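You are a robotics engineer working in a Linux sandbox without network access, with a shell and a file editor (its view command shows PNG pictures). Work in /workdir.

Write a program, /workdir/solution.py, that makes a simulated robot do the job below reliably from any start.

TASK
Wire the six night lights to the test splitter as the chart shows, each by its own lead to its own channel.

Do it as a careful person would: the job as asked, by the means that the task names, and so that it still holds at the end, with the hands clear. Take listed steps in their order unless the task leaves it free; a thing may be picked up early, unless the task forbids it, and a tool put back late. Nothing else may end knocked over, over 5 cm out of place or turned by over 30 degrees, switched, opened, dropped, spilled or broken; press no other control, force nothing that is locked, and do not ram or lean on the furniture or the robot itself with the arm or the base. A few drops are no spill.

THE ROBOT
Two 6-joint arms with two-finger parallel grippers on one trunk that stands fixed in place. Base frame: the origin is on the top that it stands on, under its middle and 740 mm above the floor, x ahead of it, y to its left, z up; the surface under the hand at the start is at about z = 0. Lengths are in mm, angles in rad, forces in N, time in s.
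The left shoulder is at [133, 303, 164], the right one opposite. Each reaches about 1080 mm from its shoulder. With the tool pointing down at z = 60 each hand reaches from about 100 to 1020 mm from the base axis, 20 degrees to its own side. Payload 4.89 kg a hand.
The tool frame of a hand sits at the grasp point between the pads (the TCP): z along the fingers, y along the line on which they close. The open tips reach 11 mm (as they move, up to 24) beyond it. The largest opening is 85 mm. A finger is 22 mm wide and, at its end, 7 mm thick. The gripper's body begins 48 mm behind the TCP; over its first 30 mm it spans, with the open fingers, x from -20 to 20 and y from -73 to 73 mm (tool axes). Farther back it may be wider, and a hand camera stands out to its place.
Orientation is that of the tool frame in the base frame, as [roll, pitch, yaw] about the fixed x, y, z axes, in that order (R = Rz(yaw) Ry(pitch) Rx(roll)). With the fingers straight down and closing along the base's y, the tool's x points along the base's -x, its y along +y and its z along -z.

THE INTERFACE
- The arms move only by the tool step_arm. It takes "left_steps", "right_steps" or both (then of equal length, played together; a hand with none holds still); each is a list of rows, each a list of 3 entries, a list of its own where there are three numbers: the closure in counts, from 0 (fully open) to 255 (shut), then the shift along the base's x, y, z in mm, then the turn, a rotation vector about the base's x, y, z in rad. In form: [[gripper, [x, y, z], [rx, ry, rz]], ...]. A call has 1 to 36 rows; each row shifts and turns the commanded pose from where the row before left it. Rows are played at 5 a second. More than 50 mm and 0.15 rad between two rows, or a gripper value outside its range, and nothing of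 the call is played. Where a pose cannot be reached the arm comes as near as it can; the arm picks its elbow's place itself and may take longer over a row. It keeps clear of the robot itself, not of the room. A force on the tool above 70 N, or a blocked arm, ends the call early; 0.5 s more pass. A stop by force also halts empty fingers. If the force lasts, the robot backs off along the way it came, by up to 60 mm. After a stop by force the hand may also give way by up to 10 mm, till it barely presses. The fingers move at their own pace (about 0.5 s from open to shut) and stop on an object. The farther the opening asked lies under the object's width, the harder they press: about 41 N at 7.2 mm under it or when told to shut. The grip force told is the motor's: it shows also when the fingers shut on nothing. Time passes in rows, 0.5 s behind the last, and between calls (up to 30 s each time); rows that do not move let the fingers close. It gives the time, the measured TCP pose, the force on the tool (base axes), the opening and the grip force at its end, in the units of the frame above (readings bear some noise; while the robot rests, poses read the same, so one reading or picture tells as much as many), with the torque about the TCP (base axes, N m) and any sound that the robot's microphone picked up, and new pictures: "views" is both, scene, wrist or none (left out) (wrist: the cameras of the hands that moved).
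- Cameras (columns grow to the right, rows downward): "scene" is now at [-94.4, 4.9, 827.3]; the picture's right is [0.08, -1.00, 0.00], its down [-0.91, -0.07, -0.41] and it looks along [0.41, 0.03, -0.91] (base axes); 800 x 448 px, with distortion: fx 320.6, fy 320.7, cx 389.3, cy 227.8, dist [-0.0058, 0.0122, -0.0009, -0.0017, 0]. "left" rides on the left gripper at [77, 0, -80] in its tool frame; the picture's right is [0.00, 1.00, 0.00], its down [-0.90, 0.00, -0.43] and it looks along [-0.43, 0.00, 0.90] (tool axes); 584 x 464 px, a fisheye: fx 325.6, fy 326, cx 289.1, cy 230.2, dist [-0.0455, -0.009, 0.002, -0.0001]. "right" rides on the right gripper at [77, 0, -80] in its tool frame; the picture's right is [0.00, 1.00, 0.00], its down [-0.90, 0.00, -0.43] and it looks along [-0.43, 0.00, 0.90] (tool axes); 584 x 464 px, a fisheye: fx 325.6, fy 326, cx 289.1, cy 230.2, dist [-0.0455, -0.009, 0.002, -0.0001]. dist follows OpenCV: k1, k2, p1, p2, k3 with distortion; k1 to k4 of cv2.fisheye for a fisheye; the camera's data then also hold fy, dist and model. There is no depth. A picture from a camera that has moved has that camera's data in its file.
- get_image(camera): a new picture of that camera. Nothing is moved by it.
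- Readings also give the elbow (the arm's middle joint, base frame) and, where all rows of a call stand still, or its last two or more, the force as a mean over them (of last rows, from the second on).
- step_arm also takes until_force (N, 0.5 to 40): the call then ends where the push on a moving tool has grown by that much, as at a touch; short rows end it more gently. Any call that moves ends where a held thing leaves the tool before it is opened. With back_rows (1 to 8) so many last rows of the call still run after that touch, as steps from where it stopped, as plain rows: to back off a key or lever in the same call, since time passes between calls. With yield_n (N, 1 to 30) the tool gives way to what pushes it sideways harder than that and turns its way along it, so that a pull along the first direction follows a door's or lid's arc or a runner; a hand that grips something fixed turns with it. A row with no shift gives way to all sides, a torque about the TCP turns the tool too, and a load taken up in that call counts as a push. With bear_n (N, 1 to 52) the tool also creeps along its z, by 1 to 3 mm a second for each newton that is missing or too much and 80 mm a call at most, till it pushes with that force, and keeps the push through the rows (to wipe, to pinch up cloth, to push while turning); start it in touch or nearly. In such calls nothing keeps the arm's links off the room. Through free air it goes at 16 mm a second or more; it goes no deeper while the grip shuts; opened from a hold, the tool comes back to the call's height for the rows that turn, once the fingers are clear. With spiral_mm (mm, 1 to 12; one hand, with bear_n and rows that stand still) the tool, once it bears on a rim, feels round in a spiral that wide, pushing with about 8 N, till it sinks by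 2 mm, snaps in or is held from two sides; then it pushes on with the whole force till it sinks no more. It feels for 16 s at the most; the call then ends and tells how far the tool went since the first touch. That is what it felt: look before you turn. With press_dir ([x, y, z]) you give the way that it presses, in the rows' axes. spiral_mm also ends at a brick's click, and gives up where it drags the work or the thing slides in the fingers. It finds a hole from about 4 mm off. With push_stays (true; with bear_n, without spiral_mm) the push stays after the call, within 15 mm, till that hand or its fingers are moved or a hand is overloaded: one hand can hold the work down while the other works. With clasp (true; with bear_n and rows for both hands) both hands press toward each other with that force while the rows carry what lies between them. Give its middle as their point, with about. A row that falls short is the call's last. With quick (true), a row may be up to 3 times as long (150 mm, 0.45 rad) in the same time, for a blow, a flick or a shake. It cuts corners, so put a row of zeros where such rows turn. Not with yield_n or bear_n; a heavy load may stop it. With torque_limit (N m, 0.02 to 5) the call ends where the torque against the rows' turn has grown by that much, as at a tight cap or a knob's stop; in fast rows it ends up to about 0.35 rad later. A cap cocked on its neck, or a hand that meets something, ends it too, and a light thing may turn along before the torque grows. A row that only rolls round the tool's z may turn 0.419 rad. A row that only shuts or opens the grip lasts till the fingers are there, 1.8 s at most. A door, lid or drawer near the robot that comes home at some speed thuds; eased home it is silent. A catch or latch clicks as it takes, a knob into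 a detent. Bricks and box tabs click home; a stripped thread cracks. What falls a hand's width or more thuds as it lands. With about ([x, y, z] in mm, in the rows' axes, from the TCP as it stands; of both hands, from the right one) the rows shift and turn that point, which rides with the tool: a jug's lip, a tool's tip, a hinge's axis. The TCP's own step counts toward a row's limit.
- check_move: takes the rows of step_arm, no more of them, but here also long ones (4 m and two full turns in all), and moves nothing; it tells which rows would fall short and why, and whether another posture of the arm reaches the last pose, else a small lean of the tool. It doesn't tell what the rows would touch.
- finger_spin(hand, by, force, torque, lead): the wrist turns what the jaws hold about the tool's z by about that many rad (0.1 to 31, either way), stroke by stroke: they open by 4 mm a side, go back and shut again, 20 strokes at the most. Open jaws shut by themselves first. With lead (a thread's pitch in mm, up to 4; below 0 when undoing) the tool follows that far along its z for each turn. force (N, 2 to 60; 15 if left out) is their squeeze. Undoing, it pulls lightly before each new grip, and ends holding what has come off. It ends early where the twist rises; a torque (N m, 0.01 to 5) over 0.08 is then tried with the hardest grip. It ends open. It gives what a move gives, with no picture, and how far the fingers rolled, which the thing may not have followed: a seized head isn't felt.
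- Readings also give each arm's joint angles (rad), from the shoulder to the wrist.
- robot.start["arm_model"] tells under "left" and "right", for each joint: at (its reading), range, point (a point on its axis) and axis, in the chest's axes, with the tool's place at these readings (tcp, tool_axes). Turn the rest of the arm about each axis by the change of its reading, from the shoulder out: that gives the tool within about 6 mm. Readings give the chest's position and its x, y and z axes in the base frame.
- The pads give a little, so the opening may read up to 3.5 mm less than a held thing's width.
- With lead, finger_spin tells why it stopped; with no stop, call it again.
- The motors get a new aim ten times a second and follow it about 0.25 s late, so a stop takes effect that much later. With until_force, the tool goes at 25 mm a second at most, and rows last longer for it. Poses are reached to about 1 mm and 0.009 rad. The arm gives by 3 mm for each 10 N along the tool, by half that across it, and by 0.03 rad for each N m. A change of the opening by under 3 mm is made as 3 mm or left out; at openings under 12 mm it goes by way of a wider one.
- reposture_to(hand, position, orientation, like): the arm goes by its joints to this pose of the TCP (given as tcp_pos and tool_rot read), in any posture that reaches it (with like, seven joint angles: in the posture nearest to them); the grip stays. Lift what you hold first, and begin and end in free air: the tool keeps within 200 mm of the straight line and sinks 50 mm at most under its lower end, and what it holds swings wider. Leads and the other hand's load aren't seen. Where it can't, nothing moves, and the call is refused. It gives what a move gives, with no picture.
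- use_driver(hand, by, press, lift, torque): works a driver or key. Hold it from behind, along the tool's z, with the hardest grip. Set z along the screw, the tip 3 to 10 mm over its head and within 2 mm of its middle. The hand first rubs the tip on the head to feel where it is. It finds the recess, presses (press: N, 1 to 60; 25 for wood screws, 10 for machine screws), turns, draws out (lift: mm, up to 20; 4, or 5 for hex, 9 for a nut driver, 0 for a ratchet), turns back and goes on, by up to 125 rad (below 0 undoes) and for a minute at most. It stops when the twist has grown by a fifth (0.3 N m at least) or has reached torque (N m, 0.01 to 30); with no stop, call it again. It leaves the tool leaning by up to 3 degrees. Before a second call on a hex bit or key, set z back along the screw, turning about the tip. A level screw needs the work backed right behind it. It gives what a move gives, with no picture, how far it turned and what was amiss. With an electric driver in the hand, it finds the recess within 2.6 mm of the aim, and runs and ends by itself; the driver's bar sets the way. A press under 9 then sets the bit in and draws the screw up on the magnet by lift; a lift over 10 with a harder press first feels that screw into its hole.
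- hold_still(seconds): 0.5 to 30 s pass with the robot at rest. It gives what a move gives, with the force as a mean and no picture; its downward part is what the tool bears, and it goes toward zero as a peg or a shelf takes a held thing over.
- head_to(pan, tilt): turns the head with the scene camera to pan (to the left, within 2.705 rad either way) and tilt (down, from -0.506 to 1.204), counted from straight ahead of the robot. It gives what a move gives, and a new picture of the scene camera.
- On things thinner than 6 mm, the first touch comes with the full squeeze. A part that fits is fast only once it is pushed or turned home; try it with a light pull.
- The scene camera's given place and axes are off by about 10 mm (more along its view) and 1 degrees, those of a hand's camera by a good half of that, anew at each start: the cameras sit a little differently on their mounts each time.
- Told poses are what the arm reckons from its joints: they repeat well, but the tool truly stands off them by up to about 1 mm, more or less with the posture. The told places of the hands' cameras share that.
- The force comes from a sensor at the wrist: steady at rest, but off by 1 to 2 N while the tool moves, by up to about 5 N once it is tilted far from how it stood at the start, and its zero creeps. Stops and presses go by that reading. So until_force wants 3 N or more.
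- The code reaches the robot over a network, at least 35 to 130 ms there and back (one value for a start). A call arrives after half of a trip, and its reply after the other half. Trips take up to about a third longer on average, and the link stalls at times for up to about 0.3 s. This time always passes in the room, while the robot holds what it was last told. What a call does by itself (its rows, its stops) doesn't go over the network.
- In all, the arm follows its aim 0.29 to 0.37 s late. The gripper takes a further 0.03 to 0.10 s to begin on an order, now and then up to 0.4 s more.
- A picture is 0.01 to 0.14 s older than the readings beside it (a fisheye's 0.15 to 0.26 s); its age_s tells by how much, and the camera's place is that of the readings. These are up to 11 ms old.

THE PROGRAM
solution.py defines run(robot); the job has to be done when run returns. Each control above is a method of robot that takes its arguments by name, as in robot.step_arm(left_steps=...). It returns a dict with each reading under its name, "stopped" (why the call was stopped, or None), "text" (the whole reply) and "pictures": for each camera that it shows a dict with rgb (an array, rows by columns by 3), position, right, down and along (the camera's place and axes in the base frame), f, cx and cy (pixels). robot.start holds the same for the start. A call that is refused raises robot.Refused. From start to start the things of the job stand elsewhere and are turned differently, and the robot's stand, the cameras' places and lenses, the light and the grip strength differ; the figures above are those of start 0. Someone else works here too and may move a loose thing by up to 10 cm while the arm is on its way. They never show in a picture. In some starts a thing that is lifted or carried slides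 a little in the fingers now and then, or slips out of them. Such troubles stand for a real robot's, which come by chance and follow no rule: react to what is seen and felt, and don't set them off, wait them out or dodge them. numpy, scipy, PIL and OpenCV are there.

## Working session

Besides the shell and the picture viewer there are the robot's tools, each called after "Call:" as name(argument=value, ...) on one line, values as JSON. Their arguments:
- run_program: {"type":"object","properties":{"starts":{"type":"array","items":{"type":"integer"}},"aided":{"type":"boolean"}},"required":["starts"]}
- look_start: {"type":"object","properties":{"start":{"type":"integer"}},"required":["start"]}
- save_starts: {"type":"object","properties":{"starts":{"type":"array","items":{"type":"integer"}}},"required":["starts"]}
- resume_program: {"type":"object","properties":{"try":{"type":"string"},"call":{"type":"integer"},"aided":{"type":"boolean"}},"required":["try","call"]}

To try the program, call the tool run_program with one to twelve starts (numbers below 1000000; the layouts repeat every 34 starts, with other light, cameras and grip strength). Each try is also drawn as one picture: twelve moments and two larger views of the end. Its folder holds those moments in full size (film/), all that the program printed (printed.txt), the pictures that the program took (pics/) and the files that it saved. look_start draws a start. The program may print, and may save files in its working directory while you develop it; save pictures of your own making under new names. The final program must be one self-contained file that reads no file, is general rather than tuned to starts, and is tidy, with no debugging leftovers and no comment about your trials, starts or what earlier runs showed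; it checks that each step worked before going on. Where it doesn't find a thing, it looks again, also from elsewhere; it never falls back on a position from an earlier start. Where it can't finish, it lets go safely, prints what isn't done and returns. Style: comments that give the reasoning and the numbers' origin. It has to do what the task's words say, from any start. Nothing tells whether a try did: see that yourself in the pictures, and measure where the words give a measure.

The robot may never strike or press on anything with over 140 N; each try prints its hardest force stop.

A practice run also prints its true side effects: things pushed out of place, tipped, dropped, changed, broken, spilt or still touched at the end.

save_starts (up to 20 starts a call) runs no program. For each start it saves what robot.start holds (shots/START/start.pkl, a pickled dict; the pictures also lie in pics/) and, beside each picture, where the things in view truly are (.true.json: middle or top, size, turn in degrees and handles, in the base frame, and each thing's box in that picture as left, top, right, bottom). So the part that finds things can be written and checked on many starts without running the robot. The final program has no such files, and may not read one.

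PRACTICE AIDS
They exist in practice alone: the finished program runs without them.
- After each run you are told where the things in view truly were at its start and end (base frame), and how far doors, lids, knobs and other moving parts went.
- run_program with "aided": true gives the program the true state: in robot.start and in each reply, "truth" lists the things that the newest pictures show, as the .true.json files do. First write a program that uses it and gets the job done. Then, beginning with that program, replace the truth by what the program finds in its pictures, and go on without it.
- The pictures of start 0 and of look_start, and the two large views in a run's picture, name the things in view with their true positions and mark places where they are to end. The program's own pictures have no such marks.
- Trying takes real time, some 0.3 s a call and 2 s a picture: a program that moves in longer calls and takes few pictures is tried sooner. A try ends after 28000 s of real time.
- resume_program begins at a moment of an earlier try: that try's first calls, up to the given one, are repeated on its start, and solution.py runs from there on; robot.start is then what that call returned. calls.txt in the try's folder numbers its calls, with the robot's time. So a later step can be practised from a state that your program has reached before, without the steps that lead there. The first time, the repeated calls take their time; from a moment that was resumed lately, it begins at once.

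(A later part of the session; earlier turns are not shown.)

```bash
cd /workdir; cat src/m_arm.py src/n_holds.py
```

```text
ROW_SHIFT, ROW_TURN, MAX_ROWS = 48.0, 0.14, 36   # just under what one call of step_arm takes
SETTLE_ROWS = 2           # a hand picture is 0.2 s old, and the arm 0.3 s late
# From the arm model: the wrist is 242 mm behind the TCP and runs 134 mm beside the plane of two
# links that reach 817 mm together, and 100 mm beyond their end.
WRIST_BACK, WRIST_OFFSET, LINKS, WRIST_BEYOND, SHOULDER_Z = 242.0, 134.0, 817.0, 100.0, 164.0
WRIST_TURN = np.radians(173)                     # either way; the last joint ends at 175 degrees
GIVE = 0.45               # mm that hand and plug give way, at most, for each newton of a level push
# From check_move, by the TCP's height: the least radius about its own base at which the wrist clears
# the shoulder, and about the other arm's base when that is parked; its shoulder needs 40 mm more.
INNER_REACH, OTHER_ARM = ((25, 100, 300, 400), (260, 215, 200, 150)), ((110, 300), (120, 195))
KEEP_OFF_BASE = 290.0
TRUNK, TRUNK_ROOM = np.array([-90.0, 0.0, 0.0]), (140, 180)          # its post, and what TCP and wrist keep off it
PARK_RADIUS, PARK_Z = 450.0, 380.0               # the fingers then pass over the 300 mm high charts
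PARK_AZIMUTH = {"left": np.radians(140), "right": np.radians(-30)}   # on the right, a wall may be near


class Setback(Exception):
    """A step didn't go as planned."""


def tool_axes(yaw, tilt):
    """Fingers down and the camera behind a plug that points along yaw; tilt leans the hand back."""
    return Rotation.from_euler("yz", [np.pi - tilt, yaw])


def pose(point, yaw, tilt=0.0):
    return np.array([*point, yaw, tilt])


def at_height(target, z):
    return pose([*target[:2], z], *target[3:])


class Arm:
    def __init__(self, robot, hand):
        self.robot, self.hand = robot, hand
        self.base = np.array([*robot.start["arm_model"][hand]["point"][0][:2], 0.0])
        self.other_base = self.base * [1, -1, 1]
        other_azimuth = PARK_AZIMUTH["right" if hand == "left" else "left"]
        self.other_shoulder = self.other_base + WRIST_OFFSET * heading(
            other_azimuth + np.sign(self.base[1]) * np.arccos(WRIST_OFFSET / PARK_RADIUS))
        self.grip, self.parked, self.dazzled, self.heard = 0, False, False, collections.Counter()
        self.mount, self.mount_fit, self.finger_pictures = np.zeros(6), 0.0, [robot.start["pictures"][hand]]
        self.read(robot.start)

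    def read(self, reply):
        self.reply = reply
        self.point = np.array(reply[self.hand + "_tcp_pos"], float)
        self.axes = Rotation.from_euler("xyz", reply[self.hand + "_tool_rot"])
        self.force = np.array(reply[self.hand + "_ft_force"], float)
        self.width = reply[self.hand + "_width"]
        self.heard.update({sound: str(reply.get("heard")).count(sound) for sound in ("snap", "pop")})

    def view(self):
        """The last picture.  Those with open fingers also serve to find the camera's seat."""
        picture = self.reply["pictures"][self.hand]
        if self.mount_fit < 0.85 and self.width > FULL_OPENING - 1:
            self.finger_pictures.append(picture)
            self.mount, self.mount_fit = find_mount(self.finger_pictures, self.point, self.axes)
        return View(picture, self.mount)

    def finger_tips(self):
        return self.point + self.axes.apply([[FINGER_HALF, side * FULL_OPENING / 2, 11] for side in (1, -1)])

    def swing(self, point):
        """The azimuth of the arm's links when the tool is at this point."""
        x, y = point[:2] - self.base[:2]
        return np.arctan2(y, x) + np.sign(self.base[1]) * np.arcsin(min(WRIST_OFFSET / np.hypot(x, y), 1))

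    def unwind(self, target):
        """The same pose, with the nearest yaw that lies within the wrist's turn."""
        swing = self.swing(target)
        return pose(target[:3], swing + np.clip(wrap(target[3] - swing), -WRIST_TURN, WRIST_TURN), target[4])

    def pose(self):
        ahead = self.axes.apply([-1, 0, 0])
        return self.unwind(pose(self.point, np.arctan2(ahead[1], ahead[0]), np.arcsin(ahead[2])))

    def shifted(self, shift):
        return self.pose() + [*shift, 0, 0]

    def may_reach(self, target, margin=0.0):
        """A quick guess from the arm's build, which also holds while it is parked."""
        wrist = target[:3] + WRIST_BACK * (np.cos(target[4]) * UP - np.sin(target[4]) * heading(target[3]))
        radius = norm(wrist[:2] - self.base[:2])
        stretch = np.hypot(np.sqrt(max(radius ** 2 - WRIST_OFFSET ** 2, 0)) - WRIST_BEYOND, wrist[2] - SHOULDER_Z)
        hand = np.array([target[:3], wrist]) * [1, 1, 0]
        other_arm = np.minimum(norm(hand - self.other_base), norm(hand - self.other_shoulder) - 40).min()
        return (radius > np.interp(target[2], *INNER_REACH) + margin and stretch < LINKS - 5 - margin
                and other_arm > np.interp(target[2], *OTHER_ARM) + 2 * margin
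                and all(norm(hand - TRUNK) - margin > TRUNK_ROOM))

    def within_reach(self, target):
        """The target, drawn toward the middle of the arm's range as far as is needed."""
        outward = (target[:3] - self.base) * [1, 1, 0]
        middle = pose(self.base + outward * PARK_RADIUS / norm(outward) + target[2] * UP, *target[3:])
        return next((step for step in np.linspace(target, middle, 40) if self.may_reach(step, 5)), middle)

    def can_reach(self, *targets):
        """Ask the robot, in rows as short as one call allows."""
        for stride in range(1, 9):
            poses = self.path(targets, stride * ROW_SHIFT, stride * ROW_TURN)
            if len(poses) <= MAX_ROWS:
                break
        try:
            return "fall short" not in self.robot.check_move(**{self.hand + "_steps": self.rows(poses)})["text"]
        except self.robot.Refused:
            return False

    def path(self, targets, step, turn=ROW_TURN):
        """Poses a row apart, on straight lines that bend only to keep off the arm's own base."""
        poses = [self.pose()]
        for target in map(self.unwind, targets):
            line = np.linspace(poses[-1], target, 200)
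            outward = line[:, :2] - self.base[:2]
            radius = norm(outward)
            least = np.minimum(KEEP_OFF_BASE, np.linspace(radius[0], radius[-1], 200))
            if norm(outward[-1] - outward[0]) > ROW_SHIFT:
                line[:, :2] = self.base[:2] + outward * np.maximum(least / radius, 1)[:, None]
            change = np.diff(line, axis=0)
            cost = np.maximum(norm(change[:, :3]) / step, norm(change[:, 3:]) / turn) + 1e-9
            cost = np.concatenate([[0], np.cumsum(cost)])
            marks = np.linspace(0, cost[-1], int(cost[-1]) + 2)[1:]
            poses.extend(np.column_stack([np.interp(marks, cost, column) for column in line.T]))
        return poses[1:]

    def rows(self, poses):
        """Rows from the measured pose.  Every move here ends unloaded, so that is the commanded one too."""
        points = np.array([self.point] + [target[:3] for target in poses])
        axes = [self.axes] + [tool_axes(*target[3:]) for target in poses]
        return [[self.grip, shift.tolist(), (after * before.inv()).as_rotvec().tolist()]
                for shift, before, after in zip(np.diff(points, axis=0), axes, axes[1:])]

    def play(self, rows, look=False, **options):
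        try:
            self.read(self.robot.step_arm(**{self.hand + "_steps": rows}, views="wrist" if look else "none", **options))
        except self.robot.Refused as refusal:
            raise Setback(f"a move was refused: {refusal}") from refusal

    def move(self, *targets, step=ROW_SHIFT, look=False, **options):
        """Go through the targets in free air."""
        for way in (targets, targets[-1:]):       # an arm that has given way to a load lands off at first
            poses = self.path(way, step)
            rows = self.rows(poses + poses[-1:] * SETTLE_ROWS * look)
            for first in range(0, len(rows), MAX_ROWS):
                self.play(rows[first:first + MAX_ROWS], look and first + MAX_ROWS >= len(rows), **options)
                if self.reply["stopped"]:
                    raise Setback(f"the {self.hand} arm was stopped: {self.reply['stopped']}")
            if norm(self.point - targets[-1][:3]) < 6:
                return
        raise Setback(f"the {self.hand} arm fell short of its aim")

    def feel(self, target, force, step, look=False, **options):
        """Go toward the target till the push has grown by force; True if it has."""
        poses = self.path([target], step)
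        self.play(self.rows(poses + poses[-1:] * SETTLE_ROWS * look)[:MAX_ROWS], look, until_force=force, **options)
        return bool(self.reply["stopped"])

    def press(self, way, length, force, **options):
        """Aim length mm along the unit vector way.  A stop at the force takes the load off; else it is done here."""
        target = self.shifted(length * way)
        if not self.feel(target, force, 1.5, **options):
            self.play([[self.grip, ((self.point - target[:3]) @ way * way).tolist(), [0, 0, 0]]])

    def push(self, yaw, slack, force, **options):
        """Push along yaw, through slack mm of free way and on till the force is there."""
        self.press(heading(yaw), slack + GIVE * force + 2, force, **options)

    def rise(self, z):
        if self.point[2] < z - 5:
            self.move(self.within_reach(at_height(self.pose(), z)), step=30)

    def set_opening(self, opening):
        """The opening that the fingers take during the next move."""
        self.grip = int(round(255 * (1 - opening / FULL_OPENING)))

    def work_fingers(self, opening):
        self.set_opening(opening)
        self.play([[self.grip, [0, 0, 0], [0, 0, 0]]] * 2)

    def is_shut(self):
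        return self.grip == 255

    def around(self, azimuth):
        """Poses at parking height on a circle about the arm's base, from here to that azimuth."""
        x, y = self.point[:2] - self.base[:2]
        start = np.arctan2(y, x)
        points = [self.base + PARK_RADIUS * heading(angle) + PARK_Z * UP
                  for angle in np.linspace(start, azimuth, int(abs(azimuth - start) / 0.6) + 2)[1:]]
        return [pose(point, self.swing(point)) for point in points]

    def park(self):
        """Out of the other arm's way and the head's view."""
        if not self.parked:
            self.move(self.within_reach(pose([*self.point[:2], PARK_Z], self.pose()[3])),
                      *self.around(PARK_AZIMUTH[self.hand]))
            self.parked = True

    def way_to(self, target):
        """The poses that lead to a target over the table, also from parking."""
        x, y = target[:2] - self.base[:2]
        return (self.around(np.arctan2(y, x))[:-1] if self.parked else []) + [target]


HOVER_Z, CARRY_Z, ARRIVAL_Z = 110.0, 90.0, 80.0  # the hand's wide parts then clear the figures
SEATED_LENGTH = BODY_HALF - SLEEVE_END           # what stands out of a socket
# Pads 2.5 mm behind a plug's middle stay 5 mm off the face when it is home.  The other places,
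# and the narrower gap, are for getting round a cord.
GRIP_SHIFTS, GRIP_GAPS = (-2.5, -6.0, -9.0, -0.5), (4.0, 2.5)
TAIL_BACK = 21.0          # the cord then leaves the sleeve this far behind the pads' middle
TILTS = np.radians([0, 12, 24, -12, -24])
# A lead that hangs from the hand: how high the TCP must be for the far plug to clear the table by
# 50 mm, and how far behind the TCP the cord comes down.
HANG_Z, HANG_BACK = 480.0, 42.0


def hand_outline(opening):
    """Points on the underside of the fingers, their links, the gripper's body and the camera."""
    half, points = opening / 2, []
    reach = FINGER_REACH if opening < 40 else 11
    for x, y, z in ((11, half + 7, reach), (11, half + 13, reach - 14), (11, half + 18, reach - 37),
                    (19.5, half + 14, reach - 39), (13.5, half + 32, reach - 45), (20, 73, -48), (45, 45, -80)):
        points += [[across * x, side * y, z] for across in (-1, 0, 1) for side in (-1, -0.5, 0.5, 1)]
    return np.array(points + [[x, y, -62] for x in (55, 100) for y in (-25, 0, 25)])


def is_clear(rail, seated, target, opening):
    """Whether the hand in this pose keeps 3 mm off the rail and all that stands on and by it."""
    points = target[:3] + tool_axes(*target[3:]).apply(hand_outline(opening))
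    u, d = rail.local(points)
    heights = [np.where(d < 5, 17, -9),                                        # the rail's board
               np.where(d < 3, np.where(np.abs(u) < 103, RAIL_TOP, 49), -9),   # splitter, lights' bases
               np.where((d < FIGURE_D + 10) & (np.abs(u) > 100), FIGURE_TOP, -9),
               np.where(d < CHART_D + 10, 1.7 * (CHART_D + 20 - d), -9),
               np.where(u < OTHER_WORK_U, 70, -9)]
    heights += [np.where((np.abs(u - SOCKET_U[socket]) < 12) & (d < SEATED_LENGTH + 5), SOCKET_Z + 6, -9)
                for socket in seated]
    return bool(np.all(points[:, 2] > np.max(heights, axis=0) + 3))


def grip_pose(point, yaw, tilt):
    """The hand about a plug's axis or a cord's at this point.

    The pads' lowest corner is 4 mm under the axis: 2 mm over the table for a plug, on it for a cord.
    """
    rise = max(point[2] - 4.2, -1) - point[2] + FINGER_REACH * np.cos(tilt) + 9 * abs(np.sin(tilt))
    return pose(point + rise * (UP - np.tan(tilt) * heading(yaw)), yaw, tilt)


def socket_pose(rail, socket, tilt, gap=0.0):
    """The hand on a plug whose body is gap before the socket's face."""
    return grip_pose(rail.point(SOCKET_U[socket], gap + BODY_HALF - GRIP_SHIFTS[0], SOCKET_Z), rail.yaw, tilt)


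def serves(arm, rail, socket, tilt=0.0):
    """Whether the arm can push a plug into this socket, let go and rise.  It can't lean over the rail."""
    return tilt >= 0 and arm.may_reach(at_height(socket_pose(rail, socket, tilt, -6), HOVER_Z))


class Spot:
    """A place to close the fingers on a lead that runs along yaw there.

    It is on a plug's body or (plug None) on the cord; kind names the nearer end.  Each finger
    comes down with this gap beside it.
    """

    def __init__(self, kind, plug, point, yaw, gap, cost):
        self.kind, self.plug, self.point, self.yaw, self.cost = kind, plug, point, yaw, cost
        self.width = PLUG_WIDTH[kind] if plug else 2 * CORD_RADIUS
        self.opening = self.width + 2 * gap


class Hold:
    """A way for one arm to take a lead at a spot, and to go on from there.

    socket is where the plug can go without a change of grip, if anywhere.  The hand goes by the
    poses of lift and then, if it lays the lead along a track, by those of the track, to end.  A hold
    that drags leaves the loose far plug on the table.  At origin it can always put the lead back.
    """

    def __init__(self, arm, colour, spot, tilt):
        self.arm, self.colour, self.spot, self.tilt, self.socket = arm, colour, spot, tilt, None
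        self.lift, self.track, self.end, self.tip, self.drags = [], None, None, None, False
        self.cost = spot.cost + 5 * abs(tilt) + 2 * arm.parked
        self.pose = self.origin = grip_pose(spot.point, spot.yaw, tilt)
        # A leaning hand looks from along its fingers, so that the plug stays in the picture's middle.
        way_up = UP - np.tan(tilt) * heading(spot.yaw)
        self.hover = pose(self.pose[:3] + (HOVER_Z - self.pose[2]) * way_up, spot.yaw, tilt)

    def is_like(self, other):
        return ((self.arm, self.tilt, self.drags) == (other.arm, other.tilt, other.drags)
                and norm(self.spot.point - other.spot.point) < 20 and abs(wrap(self.spot.yaw - other.spot.yaw)) < 0.6)

    def dragging(self):
        twin = copy.copy(self)
        twin.drags = True
        return twin

    def is_under_hand(self):
        here = self.arm.pose()
        return norm(here[:3] - self.hover[:3]) < 25 and abs(wrap(here[3] - self.hover[3])) < 0.4

    def kind_in_hand(self):
        """A plug reads true to 0.5 mm, so a flat one on its edge, 11 mm, doesn't pass for a round one."""
        widths = {**PLUG_WIDTH, "on edge": PLUG_HEIGHT["flat"]}
        return next((kind for kind, width in widths.items() if abs(self.arm.width - width) < 0.55), None)

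    def check(self):
        width = self.arm.width
        if not (self.kind_in_hand() == self.spot.kind if self.spot.plug else EMPTY < width < SLEEVE_WIDTH + 0.6):
            raise Setback(f"the fingers are {width} mm apart, not square on the {self.colour} lead")

    def note_tip(self):
        """Where the held plug's tip is in the tool frame.  Closing has put it midway between the pads."""
        plug, arm = self.spot.plug, self.arm
        self.tip = arm.axes.inv().apply(plug.centre + TIP_END * heading(plug.yaw) - arm.point) * [1, 0, 1]

    def tip_at(self, point, yaw, lean=0.0):
        """The pose that puts the tip there.  Leaning back by over 35 degrees, the camera would sweep the cords."""
        tilt = min(self.tilt + lean, np.radians(35))
        return pose(point - tool_axes(yaw, tilt).apply(self.tip), yaw, tilt)


class Track:
    """A curve on the table along which a hanging lead is laid, far plug first.

    From the held end it veers within 70 mm, and bends where the cord is bent from lying folded.
    end is the hand's last pose.
    """
    RUN = np.arange(10.0, CORD_LENGTH + 30, 10.0)

    def __init__(self, end, veer, bend):
        self.end, self.cost = end, 0.0
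        self.yaws = end[3] + np.pi + veer * ramp(self.RUN, 0, 70) + bend * ramp(self.RUN, 120, 280)
        steps = np.column_stack([np.cos(self.yaws), np.sin(self.yaws), 0 * self.yaws])
        self.points = end[:3] * [1, 1, 0] - TAIL_BACK * heading(end[3]) + 10 * np.cumsum(steps, axis=0)

    def poses(self, arm):
        """The hand sinks as fast as it goes on, so the cord hangs straight down onto the curve."""
        points = (self.points + HANG_BACK * heading(self.end[3]) + np.outer(self.RUN + self.end[2] - 22, UP))[:3:-4]
        points = np.vstack([[*points[0, :2], HANG_Z], points])
        # Near its own base the hand leans away from it.
        leans = -0.35 * ramp(-norm(points[:, :2] - arm.base[:2]), -300, -240)
        return [pose(point, self.end[3], lean) for point, lean in zip(points, leans)]
```

```bash
cd /workdir; cat src/o_bench.py src/z_dev.py; ls tools; cat tools/build.sh tools/xb.sh tools/exp_go.py
```

```text
KINDS = ("flat", "round")
PLUG_SCORE = 0.55          # plugs score 0.7 to 0.9, crossing cords up to 0.45
KNOWN_PLUG_SCORE = 0.35    # enough for one that lies as it was seen before
GRAZE = 12                 # square mm of lead under the fingertips that do no harm
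TAUT_SPAN = 250.0          # between sockets farther apart, a loop in the cord pulls it tight


class Bench:
    """What is known of the work, and the choices that follow from it.  All costs share one rough scale."""

    def __init__(self, arms, rail, chart):
        self.arms, self.rail, self.chart, self.mat = arms, rail, chart, None
        self.colours = {socket: colour for colour, sockets in chart.items() for socket in sockets}
        self.feet = np.array([TRUNK] + [arm.base for arm in arms])
        # Sockets with a plug in; those where it was heard to snap; those where nothing has cast doubt on that.
        self.seated, self.snapped, self.fast = set(), set(), set()
        self.plugs = {colour: [] for colour in chart}     # the loose ones
        self.misses = {colour: [] for colour in chart}    # where a hold brought no plug in, or None
        self.landings = {colour: [] for colour in chart}  # where a far plug was meant to land
        self.felt = {colour: [] for colour in chart}      # place and kind of plugs that looked like the other kind
        self.hooked = set()                               # leads that rode along on another, or held the hand back

    def socket(self, colour, kind):
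        return self.chart[colour][KINDS.index(kind)]

    def far_socket(self, socket):
        """The socket for the other end of the same lead."""
        return sum(self.chart[self.colours[socket]]) - socket

    def note_plug(self, socket, snapped):
        for known in (self.seated, self.snapped, self.fast) if snapped else (self.seated,):
            known.add(socket)

    def note_empty(self, socket):
        for known in (self.seated, self.snapped, self.fast):
            known.discard(socket)

    def loose(self, colour):
        return [kind for kind in KINDS if self.socket(colour, kind) not in self.seated]

    def unfinished(self):
        return [colour for colour in self.chart if self.loose(colour)]

    def begun(self):
        return [colour for colour in self.chart if len(self.loose(colour)) == 1]

    def find_plugs(self, colour):
        """The loose plugs of one lead that the mat shows, the flat one first.

        The robot's feet and the work beyond the rail's right end have the leads' colours too, and a
        seated plug shows up to 30 mm off its place.
        """
        kinds = self.loose(colour)
        seated = self.rail.point(SOCKET_U[list(self.seated.intersection(self.chart[colour]))], BODY_HALF, PLUG_Z)
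        found = [plug for plug in self.mat.plugs(colour)
                 if plug.score > (KNOWN_PLUG_SCORE if any(map(plug.lies_like, self.plugs[colour])) else PLUG_SCORE)
                 and self.rail.local(plug.centre)[0] > OTHER_WORK_U
                 and all(norm(self.feet - plug.centre) > 110) and all(norm(seated - plug.centre) > 40)]
        for plug, (place, kind) in itertools.product(found, self.felt[colour]):
            if norm(plug.centre - place) < 20:
                plug.kind, plug.flatness = kind, 1 if kind == "flat" else -1
        found = sorted(found[:len(kinds)], key=lambda plug: -plug.flatness)
        if len(found) == len(kinds):              # a flat plug in shade or on its edge would pass for round
            for plug, kind in zip(found, kinds):
                plug.kind = kind
        return found

    def update_plugs(self, colour):
        """What is out of view is taken to lie still.  Nobody else moves a lead by over 100 mm."""
        before, found = self.plugs[colour], self.find_plugs(colour)
        if before and found and all(norm(old.centre - new.centre) > 100 for old in before for new in found):
            self.hooked.add(colour)
        self.plugs[colour] = found or before

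    def forget(self, colour):
        self.plugs[colour], self.felt[colour] = [], []
        self.mat.shares[colour][:] = 0

    def loop(self, colour):
        """About where a lead lies once both ends are in: half an ellipse of the cord's length."""
        ends = SOCKET_U[list(self.chart[colour])]
        half = max(np.ptp(ends) / 2, 45)          # the stiff cord bends no tighter
        depth = np.sqrt(2 * (CORD_LENGTH / np.pi) ** 2 - half ** 2)
        angles = np.linspace(0, np.pi, 40)
        return self.rail.point(ends.mean() + half * np.cos(angles), SEATED_LENGTH + depth * np.sin(angles), 0)

    def covers(self, line, colours, blur=55):
        """How far a cord along this line gets in the way of the plugs by which these leads are taken next."""
        return sum(np.exp(-(norm(line - plug.centre).min() / blur) ** 2)
                   for colour in colours for plug in self.plugs[colour][:1])

    def next_lead(self):
        """Finish a lead that has one end in, unless its loop would bury a plug: that one comes first.

        Two half-wired leads on one side of the splitter would get hooked into each other.  A lead
        that is hooked into a half-wired one has to come out before that closes round it.
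        """
        todo, begun = self.unfinished(), self.begun()
        sides = {colour: SOCKET_U[self.socket(colour, "round")] > 0 for colour in todo}

        def cost(colour):
            others = [other for other in todo if other != colour]
            stuck = 20 * (len(self.misses[colour]) // 3)
            if colour in begun:
                return stuck + 2 * self.covers(self.loop(colour), others)
            mates = [other for other in others if sides[other] == sides[colour]]
            outlet = self.rail.point(SOCKET_U[self.socket(colour, "flat")], np.arange(30, 120, 10), 0)
            threat = sum((1 if other in begun else 0.2) * self.covers(self.loop(other), [colour]) for other in others)
            hemmed_in = all(self.covered(spot) > GRAZE for spot in self.plug_spots(colour))
            return (stuck + 1.5 - min(threat, 1.2) + 2 * self.covers(outlet, others) + 2 * hemmed_in
                    + self.covers(self.loop(colour), mates) + 10 * len(set(mates) & set(begun)))

        best = min(todo, key=cost)
        if best in begun:
            close_by = self.mat.distance([best]) < 4
            for colour in todo:
                if colour in self.hooked and colour not in begun and np.any(self.mat.shares[colour][close_by] > 0.5):
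                    best = colour
        self.hooked.discard(best)
        return best

    def plug_spots(self, colour):
        return [Spot(plug.kind, plug, plug.centre + shift * heading(plug.yaw), plug.yaw, gap, 0.4 * rank + 0.45 * tight)
                for plug in self.plugs[colour]
                for rank, shift in enumerate(GRIP_SHIFTS) for tight, gap in enumerate(GRIP_GAPS)]

    def cord_spots(self, colour):
        """Best is the cord a little behind a plug, facing it.  The grip may kink it, which tips a flat plug over."""
        spots = []
        for point, yaw in self.mat.strands(colour):
            near = min(self.plugs[colour], key=lambda plug: norm(plug.centre - point),
                       default=Plug("round", point + 200 * UP, 0))
            ahead = near.centre - point
            cost = 20 + abs(norm(ahead) - 55) / 20 + 6 * (near.kind == "flat")
            spots += [Spot(near.kind, None, point, facing, 5.0, cost + 4 * (ahead @ heading(facing) < 0))
                      for facing in (yaw, yaw + np.pi)]
        return spots

    def covered(self, spot):
        return self.mat.in_the_way(spot.point, spot.yaw, spot.width, spot.opening)

    def holds(self, colour):
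        """Every way to take this lead that has room for the hand.

        The flat plug goes in first, as the far plug may roll over while it is laid, which does no harm
        to a round one.  The last resort is the cord or, if one end is in, to pull that out and lay the lead again.
        """
        holds = [self.seated_hold(arm, socket, tilt)
                 for socket, arm, tilt in itertools.product(self.seated & set(self.chart[colour]), self.arms, TILTS)
                 if serves(arm, self.rail, socket, tilt)]
        # A fingertip may graze a cord, and tread on one (90 square mm) only when much else has failed.
        allowed = GRAZE + 15 * len(self.misses[colour])
        for spot in self.plug_spots(colour) + ([] if colour in self.begun() else self.cord_spots(colour)):
            covered = self.covered(spot)
            round_first = spot.kind == "round" and colour not in self.begun()
            for arm, tilt in itertools.product(self.arms, TILTS) if covered <= allowed else ():
                hold = Hold(arm, colour, spot, tilt)
                if spot.plug and serves(arm, self.rail, self.socket(colour, spot.kind), tilt):
                    hold.socket = self.socket(colour, spot.kind)
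                if (arm.may_reach(hold.pose) and arm.may_reach(hold.hover)
                        and is_clear(self.rail, self.seated, hold.pose, spot.opening)
                        and is_clear(self.rail, self.seated, hold.hover, FULL_OPENING)):
                    hold.cost += 0.1 * covered + (10 + 3 * round_first if hold.socket is None else 12 * round_first)
                    holds += [hold] if hold.socket is None or colour in self.begun() else [hold, hold.dragging()]
        for hold in holds:
            repeats = sum(miss is not None and norm(miss - hold.spot.point) < 25 for miss in self.misses[colour])
            hold.cost += 2.5 * repeats ** 2 + 1.5 * len(self.misses[colour]) * (hold.socket is None)
        return holds

    def seated_hold(self, arm, socket, tilt=0.0, by_sleeve=False):
        """The hold on a plug that stands in its socket, with an opening that the next plug leaves room for."""
        kind, yaw = KINDS[socket >= len(PORT_U)], self.rail.yaw
        at = functools.partial(self.rail.point, SOCKET_U[socket])
        if by_sleeve:                             # the pads begin 4 mm behind the body, and open wider than it
            spot = Spot(kind, None, at(2 * BODY_HALF + 4 + FINGER_HALF, SOCKET_Z), yaw, 9.0, 0)
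        else:
            spot = Spot(kind, Plug(kind, at(BODY_HALF, SOCKET_Z), yaw), at(BODY_HALF - GRIP_SHIFTS[0], SOCKET_Z),
                        yaw, min(GRIP_GAPS), 14)
        hold = Hold(arm, self.colours[socket], spot, tilt)
        hold.socket, hold.origin = socket, grip_pose(at(100, PLUG_Z), yaw, tilt)
        return hold

    def pull_limit(self, colour):
        """A free lead drags with under 2 N.  One that stays hooked is pulled harder each time."""
        return min(6 + 3 * len(self.misses[colour]), 18)

    def place_cost(self, room, colour, points, yaw, socket):
        """How bad it is if a plug comes to lie at one of these points; also the arms that can then put it in."""
        u, d = self.rail.local(points)
        takers = [arm for arm in self.arms if serves(arm, self.rail, socket)
                  and any(arm.may_reach(grip_pose(points.mean(0), yaw, tilt), 25) for tilt in TILTS[:3:2])]
        bases = min(norm(points - arm.base).min() for arm in self.arms)
        if not takers or np.abs(u).max() > RAIL_HALF - 15 or d.min() < 95 or d.max() > MAT_D[-1] - 30 or bases < 150:
            return np.inf, takers
        loops = sum(np.exp(-(norm(self.loop(other) - points.mean(0)).min() / 40) ** 2)
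                    for other in self.unfinished() if other != colour)
        # Close to a base, whether a plug can be taken hangs on which way it happens to point.
        cramped = 1 - max(ramp(norm(points - arm.base).min(), 200, 290) for arm in takers) * ramp(bases, 120, 230)
        # The fingers need 25 mm about the plug's axis, and the landing is good to 12 mm sideways.
        crowded = 1 - ramp(sample(room, cells(self.rail, points)).min(), 10, 45)
        return 10 * crowded + 5 * cramped + 1.5 * loops, takers

    def tracks(self, arm, colour, end, socket):
        """The tracks by which this arm can come to its end pose, the best first; the far plug is for socket."""
        room, apart, tracks = self.mat.room(colour), self.mat.distance(set(self.begun()) - {colour}), []
        others = [other for other in self.unfinished() if other != colour]
        across = SOCKET_U[socket] - self.rail.local(end[:3])[0]
        for veer, bend in itertools.product(np.radians(np.arange(-60, 61, 15)), np.radians(np.arange(-120, 121, 20))):
            track = Track(end, veer, bend)
            landing, yaw = track.points[-5::2], track.yaws[-1]    # it lands up to 40 mm short
            cost, takers = self.place_cost(room, colour, landing, yaw, socket)
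            if (abs(veer + bend) > 2.4 or cost == np.inf or not all(map(arm.may_reach, track.poses(arm)))
                    or min(norm(track.points - other.base).min() for other in self.arms) < 115):
                continue
            # The wrist will turn the far plug to the rail one way or the other.  The wrong way round
            # for the side of its socket leaves a loop in the cord.
            looped = np.mean([(taker.unwind(pose(landing[1], yaw + error))[3] < yaw + error - np.pi) == (across > 0)
                              for taker in takers for error in (-0.5, 0.5)])
            places = cells(self.rail, track.points)
            track.cost = (cost + looped * (12 if abs(across) > TAUT_SPAN else 2)
                          + 2 * np.mean(sample(room, places[-13:-5]) < 25)        # a kinked cord lands shorter still
                          + 8 * (1 - ramp(sample(apart, places[14:]).min(), 5, 40))   # half-wired leads mustn't cross
                          + sum(6 * np.exp(-(norm(landing[-1] - tried) / 80) ** 2) for tried in self.landings[colour])
                          + 1.5 * self.covers(track.points, others, 25) + 0.6 * abs(veer) + 0.2 * abs(bend)
                          + norm(landing[1] - self.rail.point(SOCKET_U[socket], 0, 0)) / 110)
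            tracks.append(track)
        return sorted(tracks, key=lambda track: track.cost)

    def free_places(self, hold):
        """Poses in which the hand may set its end of the lead down, the best first."""
        room, ahead, places = self.mat.room(hold.colour), heading(self.rail.yaw), []
        socket = self.socket(hold.colour, hold.spot.kind)
        far = self.far_socket(socket)
        for u, d in itertools.product(range(-300, 301, 25), range(120, 260, 25)):
            point = self.rail.point(u, d, PLUG_Z if hold.spot.plug else CORD_RADIUS)
            target = grip_pose(point, self.rail.yaw, hold.tilt)
            points = point + np.outer([-10, 10] if hold.spot.plug else [0, 25, 50], ahead)
            cost = self.place_cost(room, hold.colour, points, self.rail.yaw, socket)[0] + d / 100
            taut = far in self.seated and np.hypot(u - SOCKET_U[far], d - SEATED_LENGTH) > TAUT_SPAN
            in_reach = all(hold.arm.may_reach(at_height(target, z), 5) for z in (target[2], CARRY_Z))
            if cost < np.inf and in_reach and not taut:
                places.append((cost + abs(u - SOCKET_U[socket]) / 300, target))
        return [target for _, target in sorted(places, key=lambda place: place[0])]




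# ---------------------------------------------------------------- development wrapper
import sys as _sys, time as _time, re as _re, pickle as _pickle, traceback as _tb, builtins as _bi
_log = open('log.txt', 'w'); _T = {}; _clock = [0.0]; _n = [0]
np.set_printoptions(precision=2, suppress=True, linewidth=220)
def _L(*a): _bi.print(*a, file=_log, flush=True)
def print(*a, **k): _L('PRINT', *a); _bi.print(f'{_clock[0]:.0f}s', *a, **k)
def _fmt(x):
    if isinstance(x, Hold): return f"<{x.arm.hand} {x.colour} {x.spot.kind if x.spot.plug else 'cord-'+x.spot.kind} ->{x.socket} at {x.pose[:3].round(1)} yaw {np.degrees(x.pose[3]):.0f} tilt {np.degrees(x.pose[4]):.0f} open {x.spot.opening} shift {(x.spot.point-x.spot.plug.centre)@heading(x.spot.yaw) if x.spot.plug else 0:.1f} cost {x.cost:.1f}" + (f" land {x.track.points[-1][:2].round()} tc{x.track.cost:.1f}" if x.track else '') + '>'
    if isinstance(x, Plug):
        t = _T.get(f'{x.colour} {x.kind} plug'); e = ''
        if t:
            d = x.centre - t['centre']; y = np.radians(t['yaw'] - 90); e = f" err[{d@heading(y):.1f},{d@beside(y):.1f},{np.degrees(wrap(x.yaw-y)):.0f}] z{t['centre'][2]:.0f}"
        return f"<{x.colour} {x.kind} {x.centre[:2].round()} {np.degrees(x.yaw):.0f} s{x.score:.2f}{e}>"
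    if isinstance(x, Rail): return f'Rail({x.origin[0]:.2f},{x.origin[1]:.2f},{x.yaw:.5f})'
    if isinstance(x, Arm): return x.hand
    if isinstance(x, (Mat, View, Job, Bench)): return ''
    if isinstance(x, (list, tuple)): return '[' + ' '.join(map(_fmt, x[:6])) + ']'
    if isinstance(x, float): return f'{x:.2f}'
    return str(x).replace('\n', '')[:200]
def _wrap(owner, name, args=True):
    f = owner[name] if isinstance(owner, dict) else getattr(owner, name)
    def g(*a, **k):
        r = f(*a, **k); _L(f'   = {name}', ' '.join(map(_fmt, a)) if args else '', '->', _fmt(r)); return r
    if isinstance(owner, dict): owner[name] = g
    else: setattr(owner, name, g)
_fp = Bench.find_plugs
def _fp2(b, colour):
    r = _fp(b, colour)
    for p in r: p.colour = colour
    return r
Bench.find_plugs = _fp2
for _f in ('find_plugs', 'next_lead'): _wrap(Bench, _f, False)
_wrap(Job, 'plan', False); _wrap(Mat, 'filled'); _wrap(Job, 'press_home')
class _Cap(BaseException): pass
_CAP = 1700
for _f in ('find_rail', 'fit_rail', 'read_chart', 'find_mount'): _wrap(globals(), _f, False)
class _Spy:
    def __init__(self, robot): self._r = robot; self.start = robot.start; self.Refused = robot.Refused
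    def __getattr__(self, name):
        f = getattr(self._r, name)
        def g(**k):
            fr = _sys._getframe(1); names = []; loc = {}
            while fr and len(names) < 6:
                names.append(fr.f_code.co_name)
                for v in ('hold', 'mouth', 'tip', 'seen', 'socket'):
                    if v in fr.f_locals and v not in loc: loc[v] = fr.f_locals[v]
                fr = fr.f_back
            if _clock[0] > _CAP: raise _Cap()
            if _MODE == 'weak' and 'push' in names and 'plug_in' in names and k.get('until_force', 0) > 8 and _n[0] < 130: k['until_force'] = 8
            if name == 'step_arm' and 'work_fingers' in names and 'take' in names: k['views'] = 'wrist'
            r = f(**k); _n[0] += 1; _clock[0] = r.get('clock', _clock[0])
            for t in r.get('truth') or []: _T[t['name']] = t
            who = '<'.join(n for n in names if n not in ('play', 'g', 'step', 'wire', 'run', '_run', 'advance', '<genexpr>', '<module>', '_run_code', '_run_module_as_main'))
            if name == 'check_move':
                if 'fall short' in r['text']: _L(f'#{_n[0]} check', who, _re.search(r'\(row.*?;', r['text'] + '(row ?;').group(0))
                return r
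            h = 'left' if 'left_steps' in k else 'right'
            p = np.array(r[h + '_tcp_pos']); R = Rotation.from_euler('xyz', r[h + '_tool_rot'])
            s = f"#{_n[0]} {_clock[0]:.1f}s {who} {h[0]} {p} F{np.array(r[h+'_ft_force'])} w{r[h+'_width']}"
            if 'until_force' in k: s += f" uf{k['until_force']}"
            if r.get('stopped'): s += ' STOP' + ('' if 'as much as was asked' in r['stopped'] else ' !!' + r['stopped'])
            if 'out of reach' in r['text']: s += ' !!REACH ' + _re.search('out of reach.*', r['text']).group(0)[40:]
            if r.get('heard'): s += f" HEARD {r['heard']}"
            if 'mouth' in loc and loc.get('hold') and loc['hold'].tip is not None and norm(p - loc['mouth']) < 80:
                s += f" tip{p + R.apply(loc['hold'].tip) - loc['mouth']} rot{np.degrees((R * tool_axes(0, loc['hold'].tilt).inv()).as_rotvec()).round(1)}"
            if r.get('pictures'):
                s += ' PIC'
                if loc.get('hold') and loc['hold'].spot.plug and r[h + '_width'] < 30:
                    pl = loc['hold']; t = next((t for t in r.get('truth') or [] if t['name'] == f'{pl.colour} {pl.spot.kind} plug'), None)
                    if t: s += f" inhand{R.inv().apply(t['centre'] - p).round(1)} tilt{t['tilt']}"
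            _L(s); return r
        return g
_fs = find_socket
def find_socket(view, rail, socket, reach):
    r = _fs(view, rail, socket, reach)
    if reach > 4:
        st = np.arange(-reach, reach, FACE_STEP)
        _L('   = find_socket', socket, None if r is None else (r - rail.point(SOCKET_U[socket], 0, SOCKET_Z))[:2], round(float(face_match(view, rail, SOCKET_U[socket] + st, SOCKET_Z + st, socket < 6).max()), 2), _fmt(rail))
    return r
_run = run
_MODES = {}; _MODE = None
_step = Job.step; _done = []
def _devstep(job):
    b = job.bench
    if _MODE == 'yank' and b and len(b.fast) == 4 and not _done:
        _done.append(1); s = min(b.fast); arm = next(a for a in job.by_turn() if serves(a, job.rail, s))
        h = b.seated_hold(arm, s); job.look_from(arm, h.hover); job.take(h); arm.move(arm.shifted(-40 * heading(job.rail.yaw)), step=5); job.let_go(arm); print('yanked', s)
    return _step(job)
Job.step = _devstep
def run(robot):
    global _MODE, _CAP
    _MODE = _MODES.get(robot.start['right_tcp_pos'][0]); pass
    try: _run(_Spy(robot))
    except _Cap: print('CAP')
    except Exception: _L(_tb.format_exc()); raise
ba.py
build.sh
cam.py
ends.py
exp_base.py
exp_bend.py
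exp_go.py
exp_level.py
exp_level2.py
exp_round.py
exp_tip.py
exp_topple.py
exp_trunk.py
head.py
hi.py
last.py
lib.py
mat.py
mock.py
mont.py
ov.py
pp.py
relay.py
show.py
slid.py
slip.py
sum.py
t_bench.py
t_cmp.py
t_expo.py
t_expo2.py
t_filled.py
t_gain.py
t_gain2.py
t_head.py
t_px.py
t_reg.py
t_slide.py
t_slide2.py
t_soft.py
t_soft2.py
t_under.py
tab.py
why.py
xb.sh
#!/bin/bash
cd /workdir
if [ "$1" = final ]; then cat src/[a-y]_*.py > solution.py; else cat src/[a-z]_*.py > solution.py; fi
python3 -m py_compile solution.py && (python3 -m pyflakes solution.py 2>/dev/null; wc -l solution.py); rm -rf __pycache__
#!/bin/bash
# xb.sh expfile "settings"
cd /workdir; cat src/[a-z]_*.py tools/exp_base.py > solution.py; echo "$2" >> solution.py; cat tools/$1 >> solution.py; python3 -m py_compile solution.py; rm -rf __pycache__
def run(robot):
    global _CAP
    _CAP = robot.start['clock'] + MORE
    job, arm = resume(robot, LAYOUT, RAIL, HAND, [s for s in range(12) if s not in LOOSE])
    try:
        for i in range(30):
            try:
                if not job.step(): break
            except Setback as s: print(s); job.free_hands()
    except _Cap: print('CAP')
    job.report()
```

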